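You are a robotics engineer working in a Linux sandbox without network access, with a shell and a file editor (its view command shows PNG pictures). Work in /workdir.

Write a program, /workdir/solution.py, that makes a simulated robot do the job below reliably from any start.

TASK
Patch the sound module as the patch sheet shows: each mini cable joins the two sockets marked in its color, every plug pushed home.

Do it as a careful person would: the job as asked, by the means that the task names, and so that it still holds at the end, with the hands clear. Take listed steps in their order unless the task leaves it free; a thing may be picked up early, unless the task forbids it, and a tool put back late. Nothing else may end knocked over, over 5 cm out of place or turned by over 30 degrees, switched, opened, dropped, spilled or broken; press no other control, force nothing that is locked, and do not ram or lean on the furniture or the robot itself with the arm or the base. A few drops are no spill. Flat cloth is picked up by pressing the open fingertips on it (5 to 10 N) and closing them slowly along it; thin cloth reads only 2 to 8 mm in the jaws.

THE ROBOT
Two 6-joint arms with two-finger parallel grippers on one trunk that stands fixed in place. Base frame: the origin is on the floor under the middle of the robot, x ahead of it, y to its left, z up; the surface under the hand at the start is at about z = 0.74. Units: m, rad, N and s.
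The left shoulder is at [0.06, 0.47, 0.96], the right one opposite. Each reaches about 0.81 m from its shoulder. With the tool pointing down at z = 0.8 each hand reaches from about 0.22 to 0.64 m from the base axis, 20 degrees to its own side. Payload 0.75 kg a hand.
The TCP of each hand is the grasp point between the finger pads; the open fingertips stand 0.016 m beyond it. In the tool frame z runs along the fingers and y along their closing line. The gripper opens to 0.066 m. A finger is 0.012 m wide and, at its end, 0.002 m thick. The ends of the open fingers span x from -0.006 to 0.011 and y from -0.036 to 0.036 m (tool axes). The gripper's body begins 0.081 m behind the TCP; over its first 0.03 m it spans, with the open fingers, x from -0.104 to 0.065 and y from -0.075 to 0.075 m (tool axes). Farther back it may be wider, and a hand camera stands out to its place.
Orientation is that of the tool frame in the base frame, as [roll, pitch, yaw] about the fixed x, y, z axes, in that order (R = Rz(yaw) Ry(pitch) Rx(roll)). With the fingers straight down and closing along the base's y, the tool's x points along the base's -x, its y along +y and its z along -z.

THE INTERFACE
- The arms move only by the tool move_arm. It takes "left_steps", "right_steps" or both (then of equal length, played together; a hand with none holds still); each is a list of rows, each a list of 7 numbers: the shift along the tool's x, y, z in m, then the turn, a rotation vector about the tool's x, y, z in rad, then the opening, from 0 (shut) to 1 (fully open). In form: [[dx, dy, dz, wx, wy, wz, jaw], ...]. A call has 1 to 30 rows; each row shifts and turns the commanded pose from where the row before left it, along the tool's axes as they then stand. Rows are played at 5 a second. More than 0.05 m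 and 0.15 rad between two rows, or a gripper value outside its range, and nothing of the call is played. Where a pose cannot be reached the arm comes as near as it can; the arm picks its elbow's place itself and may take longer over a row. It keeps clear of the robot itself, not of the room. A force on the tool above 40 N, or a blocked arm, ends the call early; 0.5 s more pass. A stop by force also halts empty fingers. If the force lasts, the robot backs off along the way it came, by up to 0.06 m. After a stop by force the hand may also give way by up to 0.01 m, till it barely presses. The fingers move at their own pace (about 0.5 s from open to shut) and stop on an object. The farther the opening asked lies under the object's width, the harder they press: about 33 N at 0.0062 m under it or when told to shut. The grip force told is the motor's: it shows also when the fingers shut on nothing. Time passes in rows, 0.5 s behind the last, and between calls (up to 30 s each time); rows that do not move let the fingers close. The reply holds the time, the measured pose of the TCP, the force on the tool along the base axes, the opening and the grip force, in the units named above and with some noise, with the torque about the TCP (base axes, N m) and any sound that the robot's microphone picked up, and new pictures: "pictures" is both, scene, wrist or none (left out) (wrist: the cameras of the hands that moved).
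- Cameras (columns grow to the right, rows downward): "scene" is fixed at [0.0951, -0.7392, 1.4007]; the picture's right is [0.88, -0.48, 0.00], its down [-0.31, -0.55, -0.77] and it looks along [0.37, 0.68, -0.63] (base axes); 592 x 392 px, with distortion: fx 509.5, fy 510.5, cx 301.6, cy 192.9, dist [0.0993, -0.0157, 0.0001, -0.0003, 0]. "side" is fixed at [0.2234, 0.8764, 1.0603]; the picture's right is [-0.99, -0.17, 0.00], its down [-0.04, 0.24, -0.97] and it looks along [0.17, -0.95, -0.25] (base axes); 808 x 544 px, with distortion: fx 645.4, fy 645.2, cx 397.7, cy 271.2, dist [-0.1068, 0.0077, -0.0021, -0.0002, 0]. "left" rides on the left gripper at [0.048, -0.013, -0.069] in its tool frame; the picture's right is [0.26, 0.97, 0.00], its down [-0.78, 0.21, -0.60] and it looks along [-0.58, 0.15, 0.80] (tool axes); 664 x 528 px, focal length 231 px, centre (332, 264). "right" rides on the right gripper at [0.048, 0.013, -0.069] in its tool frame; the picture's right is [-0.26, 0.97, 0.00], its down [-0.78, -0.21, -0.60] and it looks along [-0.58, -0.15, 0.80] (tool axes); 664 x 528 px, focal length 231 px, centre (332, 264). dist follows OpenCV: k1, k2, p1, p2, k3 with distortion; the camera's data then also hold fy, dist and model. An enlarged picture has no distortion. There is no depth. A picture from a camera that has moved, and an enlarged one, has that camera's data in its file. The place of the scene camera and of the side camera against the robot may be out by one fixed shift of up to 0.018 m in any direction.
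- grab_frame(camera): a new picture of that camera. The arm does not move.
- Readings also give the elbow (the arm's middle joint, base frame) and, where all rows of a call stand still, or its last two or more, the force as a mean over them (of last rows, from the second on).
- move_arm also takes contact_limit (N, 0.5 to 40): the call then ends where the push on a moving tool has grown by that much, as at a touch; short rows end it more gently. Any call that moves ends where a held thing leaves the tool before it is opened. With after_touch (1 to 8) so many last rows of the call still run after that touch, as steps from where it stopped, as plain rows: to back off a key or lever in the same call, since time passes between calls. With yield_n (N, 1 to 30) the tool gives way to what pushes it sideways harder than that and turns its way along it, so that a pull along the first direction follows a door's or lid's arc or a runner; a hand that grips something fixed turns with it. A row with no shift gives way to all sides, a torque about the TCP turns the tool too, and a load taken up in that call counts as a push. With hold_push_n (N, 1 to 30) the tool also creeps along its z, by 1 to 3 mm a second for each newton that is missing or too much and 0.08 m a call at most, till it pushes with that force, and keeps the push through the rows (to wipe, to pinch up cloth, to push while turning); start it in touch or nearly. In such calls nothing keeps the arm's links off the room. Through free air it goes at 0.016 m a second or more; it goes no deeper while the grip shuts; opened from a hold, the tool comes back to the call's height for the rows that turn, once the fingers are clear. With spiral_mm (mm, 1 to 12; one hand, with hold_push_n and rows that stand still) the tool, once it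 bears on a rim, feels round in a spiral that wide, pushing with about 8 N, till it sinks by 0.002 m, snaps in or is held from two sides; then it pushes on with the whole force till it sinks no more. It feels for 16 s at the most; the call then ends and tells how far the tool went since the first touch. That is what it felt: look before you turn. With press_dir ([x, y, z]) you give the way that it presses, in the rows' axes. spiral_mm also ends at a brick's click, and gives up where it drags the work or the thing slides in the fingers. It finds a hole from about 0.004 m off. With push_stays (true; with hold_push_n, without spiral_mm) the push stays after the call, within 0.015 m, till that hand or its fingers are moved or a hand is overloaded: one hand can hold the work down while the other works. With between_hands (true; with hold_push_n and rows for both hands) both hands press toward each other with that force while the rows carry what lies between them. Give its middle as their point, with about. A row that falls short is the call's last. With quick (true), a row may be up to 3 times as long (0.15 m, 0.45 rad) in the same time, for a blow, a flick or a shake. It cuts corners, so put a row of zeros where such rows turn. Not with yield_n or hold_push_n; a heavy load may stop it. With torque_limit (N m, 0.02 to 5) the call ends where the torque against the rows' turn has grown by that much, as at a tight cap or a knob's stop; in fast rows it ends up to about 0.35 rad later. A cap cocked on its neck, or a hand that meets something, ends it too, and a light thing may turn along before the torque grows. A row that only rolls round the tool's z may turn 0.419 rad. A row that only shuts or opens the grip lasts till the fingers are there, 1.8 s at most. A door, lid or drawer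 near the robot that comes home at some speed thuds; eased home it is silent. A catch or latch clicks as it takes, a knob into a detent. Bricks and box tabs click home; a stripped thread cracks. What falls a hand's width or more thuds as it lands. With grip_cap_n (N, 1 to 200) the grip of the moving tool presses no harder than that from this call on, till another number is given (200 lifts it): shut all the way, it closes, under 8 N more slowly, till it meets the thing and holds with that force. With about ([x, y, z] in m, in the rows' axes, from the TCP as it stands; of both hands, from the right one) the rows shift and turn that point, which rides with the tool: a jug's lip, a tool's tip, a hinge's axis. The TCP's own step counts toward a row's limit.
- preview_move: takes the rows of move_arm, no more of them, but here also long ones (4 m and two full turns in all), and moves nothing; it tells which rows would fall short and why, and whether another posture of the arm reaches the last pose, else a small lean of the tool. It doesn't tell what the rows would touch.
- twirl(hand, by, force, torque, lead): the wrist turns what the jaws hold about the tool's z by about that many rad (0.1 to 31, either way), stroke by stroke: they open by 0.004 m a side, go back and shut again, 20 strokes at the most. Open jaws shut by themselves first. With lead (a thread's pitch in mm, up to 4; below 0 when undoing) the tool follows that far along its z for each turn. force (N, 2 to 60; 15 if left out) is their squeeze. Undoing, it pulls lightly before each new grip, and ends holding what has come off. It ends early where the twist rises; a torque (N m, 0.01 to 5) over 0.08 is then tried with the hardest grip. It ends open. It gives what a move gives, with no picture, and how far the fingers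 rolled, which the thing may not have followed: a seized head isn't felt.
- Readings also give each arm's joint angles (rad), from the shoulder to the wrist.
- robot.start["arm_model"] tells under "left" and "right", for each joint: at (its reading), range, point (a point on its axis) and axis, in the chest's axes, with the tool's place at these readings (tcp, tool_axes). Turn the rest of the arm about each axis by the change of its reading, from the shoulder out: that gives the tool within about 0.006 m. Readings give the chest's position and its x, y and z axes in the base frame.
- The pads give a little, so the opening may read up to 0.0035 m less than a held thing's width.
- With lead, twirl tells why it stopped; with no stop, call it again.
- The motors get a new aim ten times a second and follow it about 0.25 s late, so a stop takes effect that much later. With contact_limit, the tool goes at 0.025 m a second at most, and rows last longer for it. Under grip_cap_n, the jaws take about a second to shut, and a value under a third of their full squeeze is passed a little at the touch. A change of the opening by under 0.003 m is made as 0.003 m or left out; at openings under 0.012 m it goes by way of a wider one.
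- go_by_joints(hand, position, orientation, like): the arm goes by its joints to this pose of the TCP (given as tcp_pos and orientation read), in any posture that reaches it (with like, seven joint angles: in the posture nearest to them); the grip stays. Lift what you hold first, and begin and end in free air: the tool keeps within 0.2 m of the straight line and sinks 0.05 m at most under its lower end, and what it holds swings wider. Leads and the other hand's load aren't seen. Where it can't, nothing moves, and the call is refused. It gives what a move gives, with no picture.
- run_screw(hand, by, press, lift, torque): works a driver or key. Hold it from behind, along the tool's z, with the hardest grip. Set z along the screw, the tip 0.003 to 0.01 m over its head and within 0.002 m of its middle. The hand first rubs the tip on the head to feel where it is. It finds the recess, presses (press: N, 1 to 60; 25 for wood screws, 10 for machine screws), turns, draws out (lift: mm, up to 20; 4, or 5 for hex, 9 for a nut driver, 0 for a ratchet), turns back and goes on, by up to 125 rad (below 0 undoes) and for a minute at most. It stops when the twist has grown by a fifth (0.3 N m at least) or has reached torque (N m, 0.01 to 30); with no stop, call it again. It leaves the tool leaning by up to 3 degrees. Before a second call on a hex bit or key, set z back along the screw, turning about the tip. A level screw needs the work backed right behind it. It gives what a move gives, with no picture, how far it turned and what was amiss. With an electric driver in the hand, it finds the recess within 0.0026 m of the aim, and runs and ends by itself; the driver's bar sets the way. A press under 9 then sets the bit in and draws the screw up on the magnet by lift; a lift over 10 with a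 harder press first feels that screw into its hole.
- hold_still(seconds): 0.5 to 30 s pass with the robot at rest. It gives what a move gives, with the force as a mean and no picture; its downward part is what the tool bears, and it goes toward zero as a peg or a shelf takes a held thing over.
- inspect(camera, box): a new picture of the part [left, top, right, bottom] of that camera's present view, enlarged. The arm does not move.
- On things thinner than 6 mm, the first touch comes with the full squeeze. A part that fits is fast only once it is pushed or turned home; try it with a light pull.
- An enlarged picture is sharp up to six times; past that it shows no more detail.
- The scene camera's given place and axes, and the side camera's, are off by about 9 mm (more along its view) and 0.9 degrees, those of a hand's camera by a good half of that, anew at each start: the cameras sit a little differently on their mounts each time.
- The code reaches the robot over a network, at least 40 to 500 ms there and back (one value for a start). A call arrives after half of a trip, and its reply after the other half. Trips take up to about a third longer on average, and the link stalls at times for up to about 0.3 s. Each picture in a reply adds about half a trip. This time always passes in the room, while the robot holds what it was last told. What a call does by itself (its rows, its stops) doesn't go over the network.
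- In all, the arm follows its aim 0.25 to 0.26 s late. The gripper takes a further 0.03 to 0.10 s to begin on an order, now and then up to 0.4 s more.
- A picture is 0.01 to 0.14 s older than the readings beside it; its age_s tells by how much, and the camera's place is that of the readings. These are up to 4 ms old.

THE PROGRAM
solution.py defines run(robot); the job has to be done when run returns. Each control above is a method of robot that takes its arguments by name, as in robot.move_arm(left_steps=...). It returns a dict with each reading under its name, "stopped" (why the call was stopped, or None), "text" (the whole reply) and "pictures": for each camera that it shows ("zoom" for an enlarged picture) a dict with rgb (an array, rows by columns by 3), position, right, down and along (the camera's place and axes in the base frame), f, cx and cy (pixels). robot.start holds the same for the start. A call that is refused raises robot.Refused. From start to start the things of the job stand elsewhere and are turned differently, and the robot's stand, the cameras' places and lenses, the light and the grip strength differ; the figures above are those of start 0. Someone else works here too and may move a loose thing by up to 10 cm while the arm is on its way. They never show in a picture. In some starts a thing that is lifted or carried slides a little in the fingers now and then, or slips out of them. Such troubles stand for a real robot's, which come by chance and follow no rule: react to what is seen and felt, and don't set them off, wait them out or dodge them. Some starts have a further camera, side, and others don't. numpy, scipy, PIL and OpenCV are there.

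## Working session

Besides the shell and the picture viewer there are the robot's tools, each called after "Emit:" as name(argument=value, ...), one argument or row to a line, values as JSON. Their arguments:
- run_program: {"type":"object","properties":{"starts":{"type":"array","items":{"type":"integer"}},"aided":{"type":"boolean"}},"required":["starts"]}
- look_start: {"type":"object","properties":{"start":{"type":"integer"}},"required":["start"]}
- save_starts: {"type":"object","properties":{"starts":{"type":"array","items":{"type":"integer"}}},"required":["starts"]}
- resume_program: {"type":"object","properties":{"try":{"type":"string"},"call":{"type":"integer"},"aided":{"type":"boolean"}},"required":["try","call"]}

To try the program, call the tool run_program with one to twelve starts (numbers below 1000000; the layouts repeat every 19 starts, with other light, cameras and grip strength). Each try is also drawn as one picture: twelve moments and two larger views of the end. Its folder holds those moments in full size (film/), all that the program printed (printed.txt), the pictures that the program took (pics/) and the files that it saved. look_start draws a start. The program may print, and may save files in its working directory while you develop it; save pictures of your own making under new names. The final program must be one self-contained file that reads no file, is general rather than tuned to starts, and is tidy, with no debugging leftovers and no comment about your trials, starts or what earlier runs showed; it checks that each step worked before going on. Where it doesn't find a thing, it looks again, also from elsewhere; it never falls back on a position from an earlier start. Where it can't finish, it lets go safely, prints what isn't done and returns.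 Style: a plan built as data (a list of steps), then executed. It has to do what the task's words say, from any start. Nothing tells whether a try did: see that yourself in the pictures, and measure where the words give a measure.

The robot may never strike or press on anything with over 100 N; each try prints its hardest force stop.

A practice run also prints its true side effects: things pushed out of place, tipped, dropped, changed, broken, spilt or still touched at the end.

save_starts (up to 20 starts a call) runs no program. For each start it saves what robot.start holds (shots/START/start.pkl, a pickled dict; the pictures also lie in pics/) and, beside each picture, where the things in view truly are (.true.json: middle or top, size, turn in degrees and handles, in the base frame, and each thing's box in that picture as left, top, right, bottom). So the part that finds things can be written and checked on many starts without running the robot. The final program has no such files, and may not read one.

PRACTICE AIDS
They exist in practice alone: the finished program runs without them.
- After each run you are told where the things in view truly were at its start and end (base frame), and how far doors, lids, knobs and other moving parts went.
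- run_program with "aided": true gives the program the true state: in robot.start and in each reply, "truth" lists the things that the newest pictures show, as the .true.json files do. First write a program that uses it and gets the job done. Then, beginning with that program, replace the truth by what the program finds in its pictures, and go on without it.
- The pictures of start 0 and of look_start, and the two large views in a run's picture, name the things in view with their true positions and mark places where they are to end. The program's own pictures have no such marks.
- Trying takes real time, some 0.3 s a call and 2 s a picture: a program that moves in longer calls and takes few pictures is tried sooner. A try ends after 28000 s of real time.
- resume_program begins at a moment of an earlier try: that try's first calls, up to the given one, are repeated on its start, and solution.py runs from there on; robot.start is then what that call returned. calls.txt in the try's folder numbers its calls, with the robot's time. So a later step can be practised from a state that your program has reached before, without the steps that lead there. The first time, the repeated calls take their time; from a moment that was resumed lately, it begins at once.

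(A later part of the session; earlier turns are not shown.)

```bash
cd /workdir; cat src/a_geometry.py src/b_arm.py src/f_world.py src/g_rig.py
```

```text
import collections
import contextlib
import functools
import itertools
import re

import cv2
import numpy as np
from scipy.spatial.transform import Rotation

HANDS = ("left", "right")
OTHER = {"left": "right", "right": "left"}
SIDE = {"left": 1, "right": -1}
X, Y, Z = np.eye(3)
DEG = np.pi / 180


class Trouble(Exception):
    """A step did not have its effect."""


# ------------------------------------------------------------------ geometry

def length(v):
    return np.linalg.norm(v, axis=-1)


def unit(v):
    return v / np.maximum(length(v), 1e-12)[..., None]


def frame(rotation=np.eye(3), position=(0, 0, 0)):
    """A 4 x 4 pose, or a stack of them."""
    stack = np.broadcast_shapes(np.shape(rotation)[:-2], np.shape(position)[:-1])
    pose = np.zeros(stack + (4, 4))
    pose[..., :3, :3], pose[..., :3, 3], pose[..., 3, 3] = rotation, position, 1
    return pose


def shift(vector):
    return frame(position=vector)


def inverse(pose):
    return np.linalg.inv(pose)


def carry(pose, points):
    """Points given in a frame, expressed in that frame's parent."""
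    return np.asarray(points) @ pose[:3, :3].T + pose[:3, 3]


def rotation(vector):
    vector = np.asarray(vector, float)
    matrices = Rotation.from_rotvec(vector.reshape(-1, 3)).as_matrix()
    return matrices.reshape(vector.shape + (3,))


def about(axis, angle):
    return rotation(np.multiply.outer(angle, axis))


def rotation_vector(pose):
    return Rotation.from_matrix(pose[..., :3, :3]).as_rotvec()


def aligning(a, b):
    """The smallest rotation that takes direction a to direction b."""
    normal = np.cross(a, b) + 1e-9 * X
    return rotation(unit(normal) * np.arctan2(length(normal), np.dot(a, b)))


def blend(a, b, parts):
    """Poses at the given parts of the straight way from pose a to pose b."""
    turn = np.multiply.outer(parts, rotation_vector(inverse(a) @ b))
    way = np.multiply.outer(parts, b[:3, 3] - a[:3, 3])
    return frame(a[:3, :3] @ rotation(turn), a[:3, 3] + way)


def attitude(heading, pitch, roll=0.0):
    """Tool axes: fingers raised from straight down by pitch, toward heading."""
    return about(Z, heading) @ about(Y, np.pi - pitch) @ about(Z, roll)


def combinations(*choices):
    """One flat array for each list of choices, covering all their combinations."""
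    return [grid.ravel() for grid in np.meshgrid(*choices, indexing="ij")]


def retracted(pose, distance):
    return pose @ shift(-distance * Z)


def level(direction):
    return unit(direction * (1, 1, 0))


# ---------------------------------------------------------------------- arms

UPPER_ARM, FOREARM, HAND = np.hypot(0.3, 0.06), 0.3, 0.2
ELBOW_OFFSET = np.arctan2(0.06, 0.3)
# Working ranges: the elbow and the wrist stay bent, away from their singularities.
JOINT_LOW = np.array([-2.6, -1.5, ELBOW_OFFSET + 0.3, -2.95, 0.25, -2.95])
JOINT_HIGH = np.array([2.6, 1.17, 2.9, 2.95, 2.1, 2.95])
# How far friction lets each joint rest behind its command, and how that grows with each metre of reach.
JOINT_PLAY = np.array([0.003, 0.010, 0.009, 0.004, 0.005, 0.004])
LOAD_PLAY = np.array([0, 0.027, 0, 0, 0, 0])
JOINT_STIFFNESS = np.array([160, 215, 440, 52, 110, 50])
SHOULDER, WRIST = np.array([0, 1, 0, 0, 0, 0]), np.array([0, 0, 0, 1, 1, 1])
FULL_OPENING = 0.066
FINGER_END, FINGER_MIDDLE = 0.016, 0.0045
BODY_SPHERES = 10


def hand_spheres(side, opening):
    """Spheres (x, y, z, radius) that cover a hand, in its tool frame: first its body, then its fingers."""
    spheres = [(0, 0, -0.14, 0.04), (0, 0, -0.19, 0.036),
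               (0.054, -0.014 * side, -0.078, 0.016), (0.036, -0.013 * side, -0.092, 0.012),
               (-0.087, 0, -0.116, 0.026), (-0.05, 0, -0.118, 0.022)]
    spheres += [(0, y, -0.103, 0.027) for y in (-0.052, -0.018, 0.018, 0.052)]
    for z, radius in ((0.012, 0.004), (0.002, 0.007), (-0.012, 0.011), (-0.032, 0.017), (-0.058, 0.023)):
        aside = opening / 2 + 0.7 * radius - 0.002
        spheres += [(FINGER_MIDDLE, sign * aside, z, radius) for sign in (-1, 1)]
    return np.array(spheres)


class Arm:
    """One arm's kinematics and its latest readings."""

    def __init__(self, name, start):
        self.name, self.side = name, SIDE[name]
        self.shoulder = np.array(start["chest position"]) + (0.06, 0.47 * self.side, 0)
        self.lead = np.zeros(6)
        self.jaw = 1.0
        self.grip = None
        self.read(start)
        self.lens = Picture(start["pictures"][name])
        self.mount = inverse(self.pose) @ self.lens.pose
        self.home = self.solve(frame(attitude(-0.5 * self.side, 25 * DEG), (0.3, 0.24 * self.side, 1.1)))[0]

    def read(self, reply):
        turn = Rotation.from_euler("xyz", reply[self.name + "_orientation"])
        self.pose = frame(turn.as_matrix(), reply[self.name + "_tcp_pos"])
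        self.joints = self.solve(self.pose)[0]
        self.opening = reply[self.name + "_opening"]
        self.force = np.array(reply[self.name + "_wrist_force"])  # DEV

    def links(self, joints):
        """The tool's pose and the elbow's place for joint angles."""
        q = np.moveaxis(joints, -1, 0)
        waist = about(Z, q[0])
        upper, fore = waist @ about(Y, q[1] + ELBOW_OFFSET), waist @ about(Y, q[1] + q[2])
        tool = fore @ about(Z, q[3]) @ about(Y, q[4]) @ about(Z, q[5])
        elbow = self.shoulder + UPPER_ARM * upper[..., 2]
        return frame(tool, elbow + FOREARM * fore[..., 2] + HAND * tool[..., 2]), elbow

    def solve(self, pose):
        """Joint angles for a tool pose, and their least margin (negative: out of reach)."""
        wrist = pose[..., :3, 3] - HAND * pose[..., :3, 2] - self.shoulder
        cosine = (length(wrist) ** 2 - UPPER_ARM ** 2 - FOREARM ** 2) / (2 * UPPER_ARM * FOREARM)
        bend = np.arccos(np.clip(cosine, -1, 1))
        waist = np.arctan2(wrist[..., 1], wrist[..., 0])
        lean = (np.arctan2(length(wrist[..., :2]), wrist[..., 2])
                - np.arctan2(FOREARM * np.sin(bend), UPPER_ARM + FOREARM * np.cos(bend)))
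        w = about(Y, -lean - bend) @ about(Z, -waist) @ pose[..., :3, :3]
        joints = np.stack([waist, lean - ELBOW_OFFSET, bend + ELBOW_OFFSET,
                           np.arctan2(w[..., 1, 2], w[..., 0, 2]),
                           np.arccos(np.clip(w[..., 2, 2], -1, 1)),
                           np.arctan2(w[..., 2, 1], -w[..., 2, 0])], -1)
        return joints, np.minimum(joints - JOINT_LOW, JOINT_HIGH - joints).min(-1)

    def spheres(self, joints, opening=None):
        """Centres and radii of spheres that cover the hand and the arm."""
        pose, elbow = self.links(joints)
        hand = hand_spheres(self.side, self.opening if opening is None else opening)
        centres = hand[:, :3] @ np.swapaxes(pose[..., :3, :3], -1, -2) + pose[..., None, :3, 3]
        wrist = pose[..., :3, 3] - HAND * pose[..., :3, 2]
        arm = [wrist + (elbow - wrist) * part for part in (0.2, 0.4, 0.6, 0.8, 1)]
        return np.concatenate([centres, np.stack(arm, -2)], -2), np.r_[hand[:, 3], [0.04] * len(arm)]

    def play(self, joints):
        reach = UPPER_ARM * np.sin(joints[1] + ELBOW_OFFSET) + FOREARM * np.sin(joints[1] + joints[2])
        return JOINT_PLAY + LOAD_PLAY * reach

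    def aims(self, track):
        """Joint commands for a track, from the present one on: each joint is led by its play."""
        aims, lead = [self.joints + self.lead], self.lead
        for before, joints in zip([self.joints, *track], track):
            lead = np.clip(lead + 10 * (joints - before), -self.play(joints), self.play(joints))
            aims.append(joints + lead)
        return np.array(aims)

    def follow(self, before, aims):
        """Tell from where a free move has ended how far each joint's command now leads it."""
        errors, play, joints = np.linspace(-0.05, 0.05, 101)[:, None], self.play(self.joints), before
        for aim in aims:
            joints = np.clip(joints, aim + errors - play, aim + errors + play)
        best = ((abs(joints - self.joints) - 0.002).clip(0) + 0.3 * abs(errors)).argmin(0)
        self.lead = aims[-1] + errors[best, 0] - self.joints

    def slopes(self, point):
        """How a point of the tool, given in its frame, moves with each joint: one row a joint."""
        places = self.links(self.joints + 1e-6 * np.eye(7, 6))[0][:, :3] @ (*point, 1)
        return (places[:6] - places[6]) / 1e-6

    def give(self, force):
        """How far the joints give way when the tool exerts a force."""
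        return self.slopes((0, 0, 0)) @ force / JOINT_STIFFNESS

    def steps(self, track):
        """Shifts and turns, in the tool's axes, from each pose of a joint track to the next."""
        poses = self.links(track)[0]
        steps = inverse(poses[:-1]) @ poses[1:]
        return np.c_[steps[:, :3, 3], rotation_vector(steps)]



# ------------------------------------------------------------------ obstacles

# The robot's deck and the arms' bases, as poses and half sizes.
BODY = [(shift((0, 0, 0.735)), (0.17, 0.65, 0.1))] + [(shift((0.06, y, 0.92)), (0.08, 0.08, 0.09)) for y in (-0.47, 0.47)]


class World:
    """What is known of the room: boxes for the arms to keep clear of."""

    def __init__(self):
        self.panel = self.sheet = None
        self.wiring = {}  # for each colour, the two sockets that it is to join
        self.entered = {}  # for each socket that has a pin in it, the plug's colour
        self.seated = set()  # the sockets whose plugs are pushed home

    def place_panel(self, sightings):
        turn = np.mean([rotation_vector(panel)[2] for panel in sightings])
        self.panel = frame(about(Z, turn), [*np.mean(sightings, 0)[:2, 3], PANEL_Z])

    def socket(self, socket):
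        return carry(self.panel, PANEL.dot(socket))

    def plug_box(self, socket):
        return frame(self.panel[:3, :3], self.socket(socket) + 0.024 * Z), (0.005, 0.005, 0.024)

    def boxes(self, standing=None):
        """Poses and half sizes: the table, the robot's body, the module, its plugs and the sheet."""
        boxes = [(shift((0.7, 0, TABLE_Z - 0.1)), (0.6, 1.5, 0.1))] + BODY
        if self.panel is not None:
            boxes += [(self.panel @ shift((-0.009, 0, -0.025)), (0.092, 0.166, 0.025)),
                      (self.panel @ shift((0.052, 0.048, 0.009)), (0.011, 0.083, 0.009))]
            boxes += [self.plug_box(socket) for socket in (self.entered if standing is None else standing)]
        if self.sheet is not None:
            half = (SHEET_TOP - SHEET_FOOT) / 2
            boxes.append((self.sheet @ shift((SHEET_FOOT + half, 0, -0.1)), (half + 0.01, SHEET_SIDE + 0.015, 0.11)))
        return boxes

    def gaps(self, arm, joints, opening=None, boxes=None):
        """For each posture, the arm's gap to each box (last axis); negative where they overlap."""
        centres, radii = arm.spheres(joints, opening)
        gaps = []
        for pose, half in boxes or self.boxes():
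            beyond = abs((centres - pose[:3, 3]) @ pose[:3, :3]) - half
            gaps.append((length(beyond.clip(0)) + beyond.max(-1).clip(None, 0) - radii).min(-1))
        return np.stack(gaps, -1)


def crowding(gaps, room):
    """A cost that grows as gaps fall below room, and steeply where things overlap."""
    return (1 - gaps / room).clip(0) ** 2 + 300 * (-0.003 - gaps).clip(0)


def gap_between(arms, postures):
    """The least gap between the two arms, for each pair of postures."""
    (a, a_radii), (b, b_radii) = (arm.spheres(joints) for arm, joints in zip(arms, postures))
    return (length(a[..., :, None, :] - b[..., None, :, :]) - a_radii[:, None] - b_radii).min((-1, -2))


def shortfall(gaps, wanted):
    """How far gaps along a way fall below what is wanted, or below what its two ends have."""
    return max(0, (np.minimum(wanted, np.minimum(gaps[0], gaps[-1])) - gaps).max())


# ------------------------------------------------------------ moving, looking

ROW_SHIFT, ROW_TURN, CALL_ROWS = 0.047, 0.142, 30
CABLE_REACH = 0.21
DETOURS = sorted(itertools.product((0, 0.03, 0.07, 0.12, -0.04), (0, 0.04, 0.08, 0.13)), key=length)


class Rig:
    """Both arms: straight moves, routes around obstacles, pushes, grips and pictures."""

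    def __init__(self, robot, world):
        self.robot, self.world = robot, world
        self.arms = [Arm(name, robot.start) for name in HANDS]
        self.dropped = {}
        self.chance, self.whim = np.random.default_rng(0), 0.0  # after trouble, choices vary a little

    def other(self, arm):
        return self.arms[arm is self.arms[0]]

    def read(self, reply):
        for arm in self.arms:
            arm.read(reply)
        return reply

    def check_grips(self):
        lost = [arm for arm in self.arms if arm.grip and arm.opening < 0.004]
        for arm in lost:
            colour, arm.grip = arm.grip.colour, None
            self.dropped[colour] = arm.pose[:3, 3]
        if lost:
            raise Trouble(f"the {colour} cable slipped out of the {lost[0].name} hand")

    def command(self, aims, free=False, **options):
        """One call of move_arm through joint commands for some arms; returns its reply. Free moves touch nothing."""
        before = {arm: arm.joints for arm in aims}
        rows = {arm.name + "_steps": [[*row, arm.jaw] for row in arm.steps(aim).tolist()] for arm, aim in aims.items()}
        reply = self.read(self.robot.move_arm(**rows, **options))
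        short = re.search(r"out of reach.*?row (\d+)", reply["text"])
        for arm, aim in aims.items():
            aim = aim[:int(short[1])] if short else aim
            arm.lead = np.zeros(6) if reply["stopped"] else aim[-1] - arm.joints
            if free and not reply["stopped"]:
                arm.follow(before[arm], aim)
        return {**reply, "short": bool(short)}

    def play(self, tracks, pace=0.85, eased=False, **options):
        """Play joint tracks of equal length, one for each moving arm.

        pace is the share of full speed. An eased move starts and ends softly, so that cables swing little.
        With a contact limit, tells whether a touch ended the move.
        """
        aims = {arm: arm.aims(track) for arm, track in tracks.items()}
        steps = np.array([arm.steps(aim) for arm, aim in aims.items()])
        sizes = np.maximum(length(steps[..., :3]) / ROW_SHIFT, length(steps[..., 3:]) / ROW_TURN).max(0)
        way = np.r_[0, np.cumsum(sizes + 1e-9)]
        rows = way[-1] / pace * (np.pi / 2 if eased else 1)
        calls = int(rows / CALL_ROWS) + 1
        shares = np.linspace(0, 1, int(rows / calls) + 2)
        for done in range(calls):
            marks = way[-1] * (done + (np.sin(shares * np.pi / 2) ** 2 if eased else shares)) / calls
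            reply = self.command({arm: np.transpose([np.interp(marks, way, joint) for joint in aim.T])
                                  for arm, aim in aims.items()}, free=True, **options)
            astray = max(abs(arm.lead).max() for arm in aims)
            for arm in aims:
                arm.lead = arm.lead.clip(-arm.play(arm.joints), arm.play(arm.joints))
            self.check_grips()
            if reply["stopped"] and "contact_limit" in options:
                return True
            if reply["stopped"] or reply["short"] or astray > 0.1:
                raise Trouble(f"a move ended early ({reply['stopped'] or 'it fell short'})")
        return False

    def track(self, arm, poses):
        """Joints through poses that begin near the present one."""
        joints, margin = arm.solve(poses)
        if margin.min() < -0.12 or abs(np.diff([arm.joints, *joints], axis=0)).max() > 0.6:
            raise Trouble(f"the {arm.name} hand cannot go straight there")
        return joints

    def straight(self, arm, pose, pace=0.6, **options):
        """Move the tool along a straight line."""
        return self.play({arm: self.track(arm, blend(arm.pose, pose, np.linspace(0, 1, 13)[1:]))}, pace, **options)

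    def withdraw(self, arm, distance):
        """Draw the hand back along its fingers, or more steeply upward where it lacks room."""
        rises = np.array([0, 0.5, 1, 2, 6])
        poses = shift(distance * unit(np.outer(rises, Z) - arm.pose[:3, 2])) @ arm.pose
        joints, margin = arm.solve(poses)
        other = self.other(arm)
        gaps = np.c_[self.world.gaps(arm, joints), gap_between((arm, other), (joints, other.joints))]
        costs = 0.2 * np.sqrt(rises) + crowding(gaps, 0.025).sum(1) + (1 - margin / 0.05).clip(0) ** 2
        self.straight(arm, poses[costs.argmin()], pace=0.4)

    def nudge(self, arm, turns, free=True):
        """Turn the shoulder and the wrist from where they stand by each row of turns; the other joints relax."""
        aims = arm.aims(arm.joints + turns)
        aims[1:] = np.where(SHOULDER + WRIST, aims[1:], arm.joints)
        if self.command({arm: aims}, free)["stopped"]:
            raise Trouble(f"the {arm.name} hand has met something")
        self.check_grips()

    def press(self, arm, poses, forces):
        """Go through poses, one a row, with the joints wound up to push straight down with these forces."""
        aims = arm.aims(self.track(arm, poses)) + np.outer([0, *forces], arm.give(-Z))
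        reply = self.command({arm: aims})
        if reply["short"]:
            self.command({arm: arm.joints + np.outer((1, 0.5, 0), arm.lead)})
        self.check_grips()
        return reply

    def tether(self, places):
        """The length spanned by a cable that is held at both ends, for the hands at these places."""
        ends = [place for arm, place in zip(self.arms, places) if arm.grip]
        held = [arm.grip.colour for arm in self.arms if arm.grip]
        ends += [self.world.socket(socket) + 0.02 * Z for socket, colour in self.world.entered.items() if [colour] == held]
        return length(ends[0] - ends[1]) if len(ends) == 2 else np.zeros(len(places[0]))

    def way(self, arm, goal, detour, floor):
        """The way to joint angles, bowed up and inward by a detour: joints, places, and its lack of room."""
        parts = np.linspace(0, 1, 25)
        joints = arm.joints + np.outer(parts, goal - arm.joints)
        poses = arm.links(joints)[0]
        if any(detour):
            bow = np.sin(np.pi * parts)[:, None] ** 0.7
            poses = shift(bow * (detour[0] * Z + detour[1] * level(arm.shoulder - poses[:, :3, 3]))) @ poses
            joints, margin = arm.solve(poses)
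            if margin.min() < min(0, margin[0]) - 0.02 or abs(np.diff(joints, axis=0)).max() > 0.45:
                return joints, poses[:, :3, 3], np.inf
        lack = shortfall(self.world.gaps(arm, joints), 0.035) + shortfall(poses[:, 2, 3] - floor, 0)
        return joints, poses[:, :3, 3], lack

    def ways(self, goals, floor):
        """The joint tracks to goals with the least detours that leave room, and their lack of room."""
        way = functools.cache(lambda arm, detour: self.way(arm, goals.get(arm, arm.joints), detour, floor))
        choices = itertools.product(*(DETOURS if arm in goals else DETOURS[:1] for arm in self.arms))
        least, best = np.inf, None
        for detours in sorted(choices, key=lambda detours: length(detours).sum()):
            tracks, places, lacks = zip(*map(way, self.arms, detours))
            lack = sum(lacks) + shortfall(CABLE_REACH - self.tether(places), 0)
            if lack < least:
                lack += shortfall(gap_between(self.arms, tracks), 0.04)
            if lack < least:
                least, best = lack, tracks
            if least < 0.003:
                break
        return {arm: track[1:] for arm, track in zip(self.arms, best) if arm in goals}, least

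    def route(self, goals, floor=0.0):
        """Move arms to joint goals, clear of things and above a floor; together, or else one after the other."""
        tracks, lack = self.ways(goals, floor)
        if lack > 0.015 and len(goals) == 2:
            for first in self.arms:
                postures = [goals[arm] if arm is first else arm.joints for arm in self.arms]
                places = [arm.links(joints)[0][None, :3, 3] for arm, joints in zip(self.arms, postures)]
                early, early_lack = self.ways({first: goals[first]}, floor)
                if early_lack < 0.01 and gap_between(self.arms, postures) > 0.04 and self.tether(places) < CABLE_REACH + 0.02:
                    self.play(early, eased=bool(first.grip))
                    tracks, lack = self.ways(goals, floor)
                    break
        if lack > 0.035:
            raise Trouble("there is no clear way for the hands")
        self.play(tracks, eased=any(arm.grip for arm in goals))

    def cheapest(self, arm, poses, costs, what, room=0.03, further=lambda joints: 0):
        """The joints of the reachable pose that costs least, obstacles and further costs included."""
        joints, margin = arm.solve(poses)
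        costs = costs + cramp(margin) + self.whim * self.chance.normal(size=len(margin))
        best = np.argsort(costs)[:150]
        costs = costs[best] + 2 * crowding(self.world.gaps(arm, joints[best]), room).sum(-1) + further(joints[best])
        if costs.min() == np.inf:
            raise Trouble(f"the {arm.name} hand cannot reach {what}")
        return joints[best[costs.argmin()]]

    def wait(self, seconds):
        self.read(self.robot.hold_still(seconds=seconds))
        self.check_grips()

    def set_jaw(self, arm, opening, **options):
        """Open or shut the fingers where the hand stands."""
        arm.jaw = opening / FULL_OPENING
        self.command({arm: np.array([arm.joints + arm.lead] * 2)}, **options)

    def look(self, arm, target=None, size=0.0):
        """A picture from the hand, enlarged to about size metres around a target; fingers marked as hidden."""
        if target is None:
            picture = Picture(self.robot.grab_frame(camera=arm.name)["pictures"][arm.name])
        else:
            point, lens = carry(inverse(arm.pose @ arm.mount), target), arm.lens
            half = lens.size / 2 * min(1, size * lens.focus / max(point[2], 0.05) / lens.size[1])
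            middle = np.clip(lens.pixel(point), half, lens.size - half)
            box = np.r_[middle - half, middle + half].round().astype(int).tolist()
            picture = Picture(self.robot.inspect(camera=arm.name, box=box)["pictures"]["zoom"])
            for sign in [-arm.side] if arm.grip else [-1, 1]:
                picture.hide(carry(inverse(arm.mount), finger_corners(arm.opening, sign)))
        picture.pose = arm.pose @ arm.mount
        return picture


def cramp(margin):
    """A cost for postures near the joints' limits; infinite beyond them."""
    return np.where(margin > 0, (1 - margin / 0.25).clip(0) ** 2, np.inf)
```

```bash
cd /workdir; cat src/i_hold.py
```

```text
# ------------------------------------------------------------- holding plugs

class Hold:
    """A way to hold a plug.

    angle is that between the fingers and the pin, which leans toward the camera; the fingers
    meet the axis so far back from the pin's tip, and so deep along their own length.
    """

    def __init__(self, angle, back, depth):
        self.angle, self.back = np.asarray(angle), back
        self.point = np.array([FINGER_MIDDLE, 0, FINGER_END - depth])

    def tool(self, plug, closing):
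        """Tool poses that hold the plug so, once fingers that close along the given directions have squared it."""
        axis, angle = unit(plug[:3, 2] - (closing @ plug[:3, 2])[..., None] * closing), self.angle[..., None]
        z = axis * np.cos(angle) + np.cross(axis, closing) * np.sin(angle)
        axes = np.stack(np.broadcast_arrays(np.cross(closing, z), closing, z), -1)
        return frame(axes, on_axis(plug, self.back) - axes @ self.point)

    def plug(self):
        """The plug's frame in the tool frame."""
        return plug_frame(self.point, about(Y, self.angle)[:, 2], self.back)


# Holds for plugging in; the flatter ones reach farther.
INSERTS = [Hold(angle * DEG, 0.030, 0.009) for angle in (48, 52, 56)]
# A hold that keeps the fingers clear of a cable that curls behind its plug.
BY_THE_FRONT = Hold(75 * DEG, 0.021, 0.008)
PICK_DEPTH, NARROW, ONE_PLUG = 0.0038, 0.024, (0.006, 0.0115)
CABLE, HANGING_Z = 0.3, 1.0


class Grip:
    """What a hand holds: a cable's colour and the plug's frame in the tool frame."""

    def __init__(self, colour, plug):
        self.colour, self.plug, self.sightings = colour, plug, []
        self.socket = None  # the socket that the pin is in
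        self.curled = False  # whether the cable's other plug has evaded a hand

    def note(self, plug, eye):
        """Take in one more sighting from the eye: the median of the last few counts, till the plug is seen to move."""
        if length(unit(on_axis(plug, PIN) - eye) - unit(on_axis(self.plug, PIN) - eye)) > 0.004:
            self.sightings.clear()
        self.sightings.append(on_axis(plug, np.array([0, BARREL_END])))
        tip, rear = np.median(self.sightings[-5:], 0)
        self.plug = plug_frame(tip, unit(tip - rear))

    def misfit(self):
        """How far the plug is from sitting as it should for plugging in; up to 1 is good."""
        axis, offset = self.plug[:3, 2], self.plug[:3, 3] - INSERTS[0].point
        return max(abs(np.cross(offset, axis)[1]) / 0.005, abs(offset @ axis - 0.031) / 0.007,
                   abs(np.arctan2(axis[0], axis[2]) / DEG - 50) / 13, abs(axis[1]) / 0.3) if self.sightings else np.inf


def upright(held, point, back, headings):
    """Tool poses, toward the headings, that have a held plug pin down through point, so far back from its tip."""
    axes = aligning(held[:3, 2], -Z)
    axes = about(Z, headings - np.arctan2(axes[1, 2], axes[0, 2])) @ axes
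    return frame(axes, point - axes @ on_axis(held, back))


def facing(plug):
    """A frame at the plug's middle with x along its pin and z toward the origin, as far as that goes."""
    middle, x = on_axis(plug, PLUG_MIDDLE), plug[:3, 2]
    y = unit(np.cross(x, middle))
    return frame(np.transpose([x, y, np.cross(x, y)]), middle)


def fit_grip(arm, picture):
    """Measure in a picture how the plug sits in the fingers; tells whether it was seen."""
    grip, tool, fits = arm.grip, inverse(arm.mount), []
    likeness, between = picture.likeness(grip.colour), tool @ frame(about(X, np.pi / 2))
    for slide in (0, -0.006, 0.006, -0.012, 0.012):
        fits.append(fit_plug(picture, likeness, tool @ grip.plug @ shift(slide * Z), between, (0.002, 0.2)))
        if fits[-1][1] > 0.72:
            break
    plug, share = max(fits, key=lambda fit: fit[1])
    g = arm.mount @ plug; print('   grip', round(share, 2), (carry(inverse(g), INSERTS[0].point) * 1e3).round(1), np.degrees(np.arctan2(g[:2, 2], g[2, 2])).round(1))  # DEV
    if share > 0.5:
        grip.note(arm.mount @ plug, arm.mount[:3, 3])
    return share > 0.5


class Handling:
    """Picks a cable up and passes its ends between the hands till both hold them fit to plug in."""

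    def __init__(self, rig, survey):
        self.rig, self.survey, self.world, self.arms = rig, survey, rig.world, rig.arms

    def sight(self, arm, colour, plug, spread=0.025):
        """The plug that is expected about there, as the hand sees it now. Looks again, and wider."""
        for spread in (spread, 0.06, 0.11):
            picture = self.rig.look(arm, on_axis(plug, PLUG_MIDDLE), 2 * spread + 0.06)
            plane = picture.pose @ facing(inverse(picture.pose) @ plug)
            swing, scales = (72 * DEG, (0.64, 0.8, 1, 1.25, 1.55)) if spread > 0.04 else (36 * DEG, (0.88, 1, 1.14))
            seen = plugs_in(picture, colour, plane, spread, swing, scales, (spread, 0.2))
            gaps = [length(on_axis(near, PLUG_MIDDLE) - plane[:3, 3]) for near in seen]
            if seen and min(gaps) < 1.3 * spread:
                return seen[np.argmin(gaps)]
            print('   not seen', spread)  # DEV
            self.rig.wait(1)
        raise Trouble(f"the {colour} plug is not where it was expected")

    def home_in(self, arm, colour, plug, hold, tolerance, free=False, above=0.0):
        """Bring the open fingers round a plug by sight, or so far above it.

        The tolerance is across the pin, between the fingers and along the pin; it widens as tries go by.
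        The hand keeps its attitude, unless the plug hangs free.
        """
        first = plug
        for tries in range(8):
            plug = self.sight(arm, colour, plug, 0.045 if free and not tries else 0.025)
            if free and length(plug[:3, 2] - first[:3, 2]) > 25 * DEG:
                raise Trouble(f"the {arm.name} hand pushes the {colour} plug away")
            offset = carry(inverse(arm.pose), on_axis(plug, hold.back) + above * Z) - hold.point
            pose = hold.tool(plug, arm.pose[:3, 1])
            turn = length(rotation_vector(inverse(arm.pose) @ pose)) if free and tries < 3 else 0
            print('   home', (offset @ about(Y, hold.angle) * 1e3).round(1), round(turn / DEG, 1), plug[:3, 2].round(2), arm.force)  # DEV
            if max(length(offset @ about(Y, hold.angle) / tolerance), turn / (7 * DEG)) < max(1, 0.3 * tries + 0.1):
                return
            if turn < 5 * DEG:
                pose = arm.pose @ shift(offset)
            aside = length(arm.pose[:2, :3] @ offset) - 0.003 if above else abs(offset[1])
            if length(offset) > 0.04 or aside > arm.opening / 2 - 0.005:
                pose = shift(0.018 * Z) @ pose if above else retracted(pose, 0.022)
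            self.rig.straight(arm, pose, pace=0.45)
        raise Trouble(f"the {arm.name} hand does not get round the {colour} plug")

    def shut(self, arm, colour, hold, **options):
        self.rig.set_jaw(arm, 0, **options)
        print('   shut', round(arm.opening, 4), arm.force)  # DEV
        if not ONE_PLUG[0] < arm.opening < ONE_PLUG[1]:
            raise Trouble(f"the {arm.name} hand did not get the {colour} plug alone")
        arm.grip = Grip(colour, hold.plug())

    def see_grip(self, arm):
        picture = self.rig.look(arm, carry(arm.pose, on_axis(arm.grip.plug, 0.022)), 0.06)
        if not fit_grip(arm, picture):
            arm.grip.sightings.clear()

    # ---- picking a cable off the table

    def pick_options(self, picture, colour, plug):
        """For each hand its best way to pick a lying plug, as (cost, arm, plug, hold, pose).

        No cable should lie under the fingers, nor across the plug, least of all ahead of the fingers.
        """
        rolls, angles, backs = combinations(np.arange(-30, 31, 10) * DEG, np.arange(75, 126, 10) * DEG, np.linspace(0.021, 0.033, 4))
        flat = plug_frame(on_axis(plug, PLUG_MIDDLE), level(plug[:3, 2]), PLUG_MIDDLE)
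        across = np.cross(Z, flat[:3, 2])
        poses = Hold(angles, backs, PICK_DEPTH).tool(flat, about(flat[:3, 2], rolls) @ -across)
        likeness = {name: picture.likeness(name) for name in COLOURS}

        def covered(points, colours):
            pixels = picture.pixel(carry(inverse(picture.pose), points))
            return np.max([sample(likeness[name], pixels) for name in colours], 0) > 0.6

        along, aside = combinations(np.linspace(-0.008, 0.008, 13), np.r_[-0.016:-0.007:0.001, 0.0075:0.017:0.001])
        clutter = covered(on_axis(plug, backs[:, None] + along) + np.outer(aside, across) - 0.003 * Z, COLOURS).mean(1)
        along = np.arange(0.002, 0.07, 0.001)
        crossed = covered(on_axis(plug, along) + 0.004 * Z, set(COLOURS) - {colour})
        burden = (crossed * np.where(along < backs[:, None] + 0.008, 3, 1)).max(1)
        for arm in self.arms:
            joints, margin = arm.solve(poses)
            costs = (3 * (angles - 85 * DEG) ** 2 + 8 * rolls ** 2 + 40 * abs(backs - 0.028)
                     + 5 * np.tanh(8 * clutter) + burden + length(plug[:3, 3] - arm.shoulder)
                     + crowding(self.world.gaps(arm, joints, NARROW)[:, 1:] - 0.003, 0.025).sum(1)
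                     + cramp(np.minimum(margin, arm.solve(shift(0.06 * Z) @ poses)[1]))
                     + self.rig.whim * self.rig.chance.normal())
            best = costs.argmin()
            print('      option', arm.name, costs[best].round(1), clutter[best].round(2), burden[best]) if costs[best] < 9 else 0  # DEV
            yield costs[best], arm, plug, Hold(angles[best], backs[best], PICK_DEPTH), poses[best]

    def pick(self, colour):
        """Find the cable, pick it up by one of its plugs and lift it till the other one hangs free."""
        for picture, plugs in self.survey.search(colour):
            options = [option for plug in plugs for option in self.pick_options(picture, colour, plug)]
            cost, arm, plug, hold, pose = min(options, key=lambda option: option[0])
            print('   pick', [round(float(o[0]), 2) for o in options], arm.name, plug[:3, 3].round(3), np.degrees(hold.angle).round(), hold.back)  # DEV
            if cost < 17:
                break
        else:
            raise Trouble(f"no {colour} plug was found within reach")
        other = self.rig.other(arm)
        arm.jaw = NARROW / FULL_OPENING
        self.rig.route({arm: arm.solve(shift(0.05 * Z) @ pose)[0], other: other.home})
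        self.home_in(arm, colour, plug, hold, (0.003, 0.005, 0.004), above=0.007)
        self.touch_down(arm, 0.009)
        self.rig.set_jaw(arm, 0, grip_cap_n=14)
        if arm.opening > ONE_PLUG[1]:
            self.pass_over_neighbour(arm)
        self.rig.straight(arm, shift(0.01 * Z) @ arm.pose, pace=0.35)
        self.shut(arm, colour, hold, grip_cap_n=200)
        # Drawn forward first, the plug comes out from under a cable that lies across it.
        draws = np.linspace(0, 0.06, 7)
        poses = shift(np.outer(draws, level(plug[:3, 2])) + 0.02 * Z) @ arm.pose
        joints, margin = arm.solve(poses)
        room = np.minimum(self.world.gaps(arm, joints)[:, 1:].min(1), margin)
        self.rig.straight(arm, poses[(draws + 5 * np.minimum.accumulate(room).clip(None, 0.02)).argmax()], pace=0.35)
        self.rig.straight(arm, shift(0.05 * Z) @ arm.pose)
        self.lift(arm)
        self.see_grip(arm)

    def touch_down(self, arm, distance):
        """Lower the fingertips till they rest lightly on the table."""
        z = arm.pose[2, 3]  # DEV
        self.rig.press(arm, shift(np.outer((0.4, 0.8, 1, 1), -distance * Z)) @ arm.pose, (0, 1, 2, -2))
        print('   touch', round((z - arm.pose[2, 3]) * 1e3, 1), arm.pose[2, 3].round(4), arm.force)  # DEV

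    def pass_over_neighbour(self, arm):
        """Another cable is caught beside the plug: narrow the fingers above it, so that they come down inside it."""
        low = arm.pose
        print('   neighbour', round(arm.opening, 4))  # DEV
        self.rig.set_jaw(arm, 0.018)
        for _ in range(4):
            if arm.pose[2, 3] < low[2, 3] + 0.0035:
                self.rig.straight(arm, shift(0.0055 * Z) @ low)
        self.rig.set_jaw(arm, 0.0115)
        self.touch_down(arm, arm.pose[2, 3] - low[2, 3] + 0.002)
        self.rig.set_jaw(arm, 0)

    def lift(self, arm):
        """Raise the held end, as nearly straight up as the arm can, till the cable hangs clear."""
        outward = level(arm.pose[:3, 3] - arm.shoulder)
        pitches, reaches = combinations(np.arange(0, 131, 10) * DEG, np.arange(-0.15, 0.151, 0.03))
        poses = frame(about(np.cross(outward, Z), pitches) @ arm.pose[:3, :3],
                      (*arm.pose[:2, 3], HANGING_Z + 0.27) + np.outer(reaches, outward))
        self.rig.route({arm: self.rig.cheapest(arm, poses, pitches + 15 * abs(reaches), "up")})

    # ---- taking the hanging end

    def middle(self):
        """Where the hands meet: over the module, so that a cable that slips lands within reach."""
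        return np.array([np.clip(self.world.panel[0, 3] - 0.07, 0.31, 0.44), 0, HANGING_Z])

    def presenting(self, arm, hanging):
        """Joints that hold the cable's end so that its other plug hangs at a place.

        One finger is above the other, so a pull cannot swivel the plug, and the cable leaves on the robot's side.
        """
        turns, pitches, rolls = combinations(np.arange(20, 101, 10) * DEG, np.arange(50, 101, 10) * DEG, np.arange(60, 106, 15) * DEG)
        axes = attitude(-arm.side * turns, pitches, arm.side * rolls)
        cable_end = hanging + (CABLE + 0.01) * Z + 0.02 * axes @ arm.grip.plug[:3, 2]
        poses = frame(axes, cable_end - axes @ on_axis(arm.grip.plug, PLUG_END))
        costs = 0.5 * abs(turns - 60 * DEG) + abs(pitches - 80 * DEG) + abs(rolls - 90 * DEG)
        return self.rig.cheapest(arm, poses, costs, "the middle", further=lambda joints: 0.5 * abs(joints - arm.joints).max(1))

    def letting_hang(self, arm, hanging):
        """Joints that hold the plug pin down at a place."""
        outward, turns = level(hanging - arm.shoulder), np.arange(-70, 71, 10) * DEG
        poses = upright(arm.grip.plug, hanging, PLUG_MIDDLE, np.arctan2(outward[1], outward[0]) + turns)
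        costs = abs(turns) + 3 * cramp(arm.solve(shift(-0.06 * Z) @ np.array([poses, retracted(poses, 0.07)]))[1].min(0))
        return self.rig.cheapest(arm, poses, costs, "the middle", further=lambda joints: 0.3 * abs(joints - arm.joints).max(1))

    def approach(self, arm, plug, hold, above, distance, inertia):
        """Joints that stand a distance short of holding a plug that hangs from above, with the hand clear of its cable."""
        turns, leans = combinations(np.arange(-70, 71, 10) * DEG, np.arange(-30, 31, 10) * DEG)
        sideways = unit(np.cross(-plug[:3, 2], about(Z, turns) @ level(plug[:3, 3] - arm.shoulder)))
        poses = hold.tool(plug, np.cos(leans)[:, None] * sideways + np.outer(np.sin(leans), plug[:3, 2]))
        body = hand_spheres(arm.side, FULL_OPENING)[:BODY_SPHERES]
        centres = body[:, :3] @ np.swapaxes(poses[:, :3, :3], 1, 2) + poses[:, None, :3, 3]
        rear = on_axis(plug, 0.065)
        cable = np.vstack([np.linspace(rear, end, 20) for end in (above, rear + 0.2 * Z, on_axis(plug, 0.14))])
        gaps = (length(centres[:, :, None] - cable) - body[:, 3:]).min((1, 2))
        costs = (6 * (1 - gaps / 0.045).clip(0) ** 2 + 4 * leans ** 2 + 0.5 * turns ** 2
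                 + 2 * cramp(arm.solve(poses)[1] / 1.3))
        other = self.rig.other(arm)

        def further(joints):
            near = arm.solve(retracted(arm.links(joints)[0], -distance))[0]
            gaps = gap_between((arm, other), (np.array([joints, near]), other.joints)).min(0)
            return inertia * abs(joints - arm.joints).max(1) + 5 * crowding(gaps, 0.05)

        j = self.rig.cheapest(arm, retracted(poses, distance), costs, "the hanging plug", further=further); k = abs(arm.solve(retracted(poses, distance))[0] - j).sum(1).argmin(); print('   approach', round(turns[k] / DEG), round(leans[k] / DEG), round(gaps[k], 3), j.round(2), plug[:3, 3].round(3), plug[:3, 2].round(2)); return j  # DEV
        return self.rig.cheapest(arm, retracted(poses, distance), costs, "the hanging plug", further=further)

    def let_hang(self, taker, holder, place):
        """Bring the taker's end down and let it hang. A cable keeps its bends, so it is first drawn straight."""
        self.rig.route({holder: self.presenting(holder, place), taker: self.letting_hang(taker, place + 0.05 * Z)})
        top, bottom = carry(holder.pose, on_axis(holder.grip.plug, PLUG_END + 0.01)), carry(taker.pose, on_axis(taker.grip.plug, PLUG_END))
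        taker.grip, holder.grip.curled = None, False
        # The light grip lets the plug slide before the cable is strained.
        self.rig.straight(taker, shift(top - (CABLE - 0.005) * Z - bottom) @ taker.pose, grip_cap_n=1, contact_limit=15)
        print('   stretched', (top - bottom).round(3), round(taker.opening, 4), taker.force, holder.force); self.rig.look(taker)  # DEV
        self.rig.set_jaw(taker, FULL_OPENING, grip_cap_n=200)
        self.rig.straight(taker, retracted(taker.pose, 0.07))
        return self.sight(taker, holder.grip.colour, plug_frame(top - (CABLE - 0.01) * Z, -Z, PLUG_END), 0.045)

    def take_hanging(self, taker, hold):
        """Let the cable hang from the other hand, and take its free end."""
        holder = self.rig.other(taker)
        colour, hold = holder.grip.colour, BY_THE_FRONT if holder.grip.curled and not taker.grip else hold
        place = self.middle() + 0.02 * holder.side * Y
        plug, above = plug_frame(place, -Z, PLUG_MIDDLE), place + CABLE * Z
        if taker.grip:
            plug = self.let_hang(taker, holder, place)
        else:
            taker.jaw = 1.0
            self.rig.route({holder: self.presenting(holder, place), taker: self.approach(taker, plug, hold, above, 0.13, 0)},
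                           floor=HANGING_Z + 0.22)
            self.rig.wait(1.5)
            try:
                plug = self.sight(taker, colour, plug, 0.07)
            except Trouble:
                # A curled cable hangs less far down.
                plug = shift(0.1 * Z) @ plug
                self.rig.route({taker: self.approach(taker, plug, hold, above, 0.13, 0.4)})
                plug = self.sight(taker, colour, plug, 0.07)
        holder.grip.curled = not holder.grip.curled
        self.rig.route({taker: self.approach(taker, plug, hold, above, 0.075, 0.4)})
        self.home_in(taker, colour, plug, hold, (0.003, 0.007, 0.0035), free=True)
        self.shut(taker, colour, hold)
        holder.grip.curled = False
        self.rig.straight(taker, shift(0.045 * Z) @ retracted(taker.pose, 0.02))
        self.see_grip(taker)

    def spread(self):
        """Hold both ends side by side and leaning forward, so that the slack falls away from the hands."""
        self.rig.route({arm: arm.solve(frame(attitude(-35 * DEG * arm.side, 15 * DEG), self.middle() + (0, 0.105 * arm.side, 0.08)))[0]
                        for arm in self.arms})
        [self.rig.look(arm) for arm in self.arms[:1]]; self.rig.robot.grab_frame(camera='scene')  # DEV

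    def lay_down(self):
        """Let go of a held cable, low over the table beside the module."""
        for arm in sorted(self.arms, key=lambda arm: arm.pose[2, 3]):
            if arm.grip and not self.rig.other(arm).grip and arm.grip.colour not in self.world.entered.values():
                self.lift(arm)
                place = self.survey.places()[arm.side < 0]
                for distance in (0.3, 0.04):
                    self.rig.route({arm: self.survey.view(arm, place, distance)})
            if arm.grip:
                self.rig.dropped[arm.grip.colour], arm.grip = arm.pose[:3, 3], None
                self.rig.set_jaw(arm, NARROW)
                self.rig.withdraw(arm, 0.06)
```

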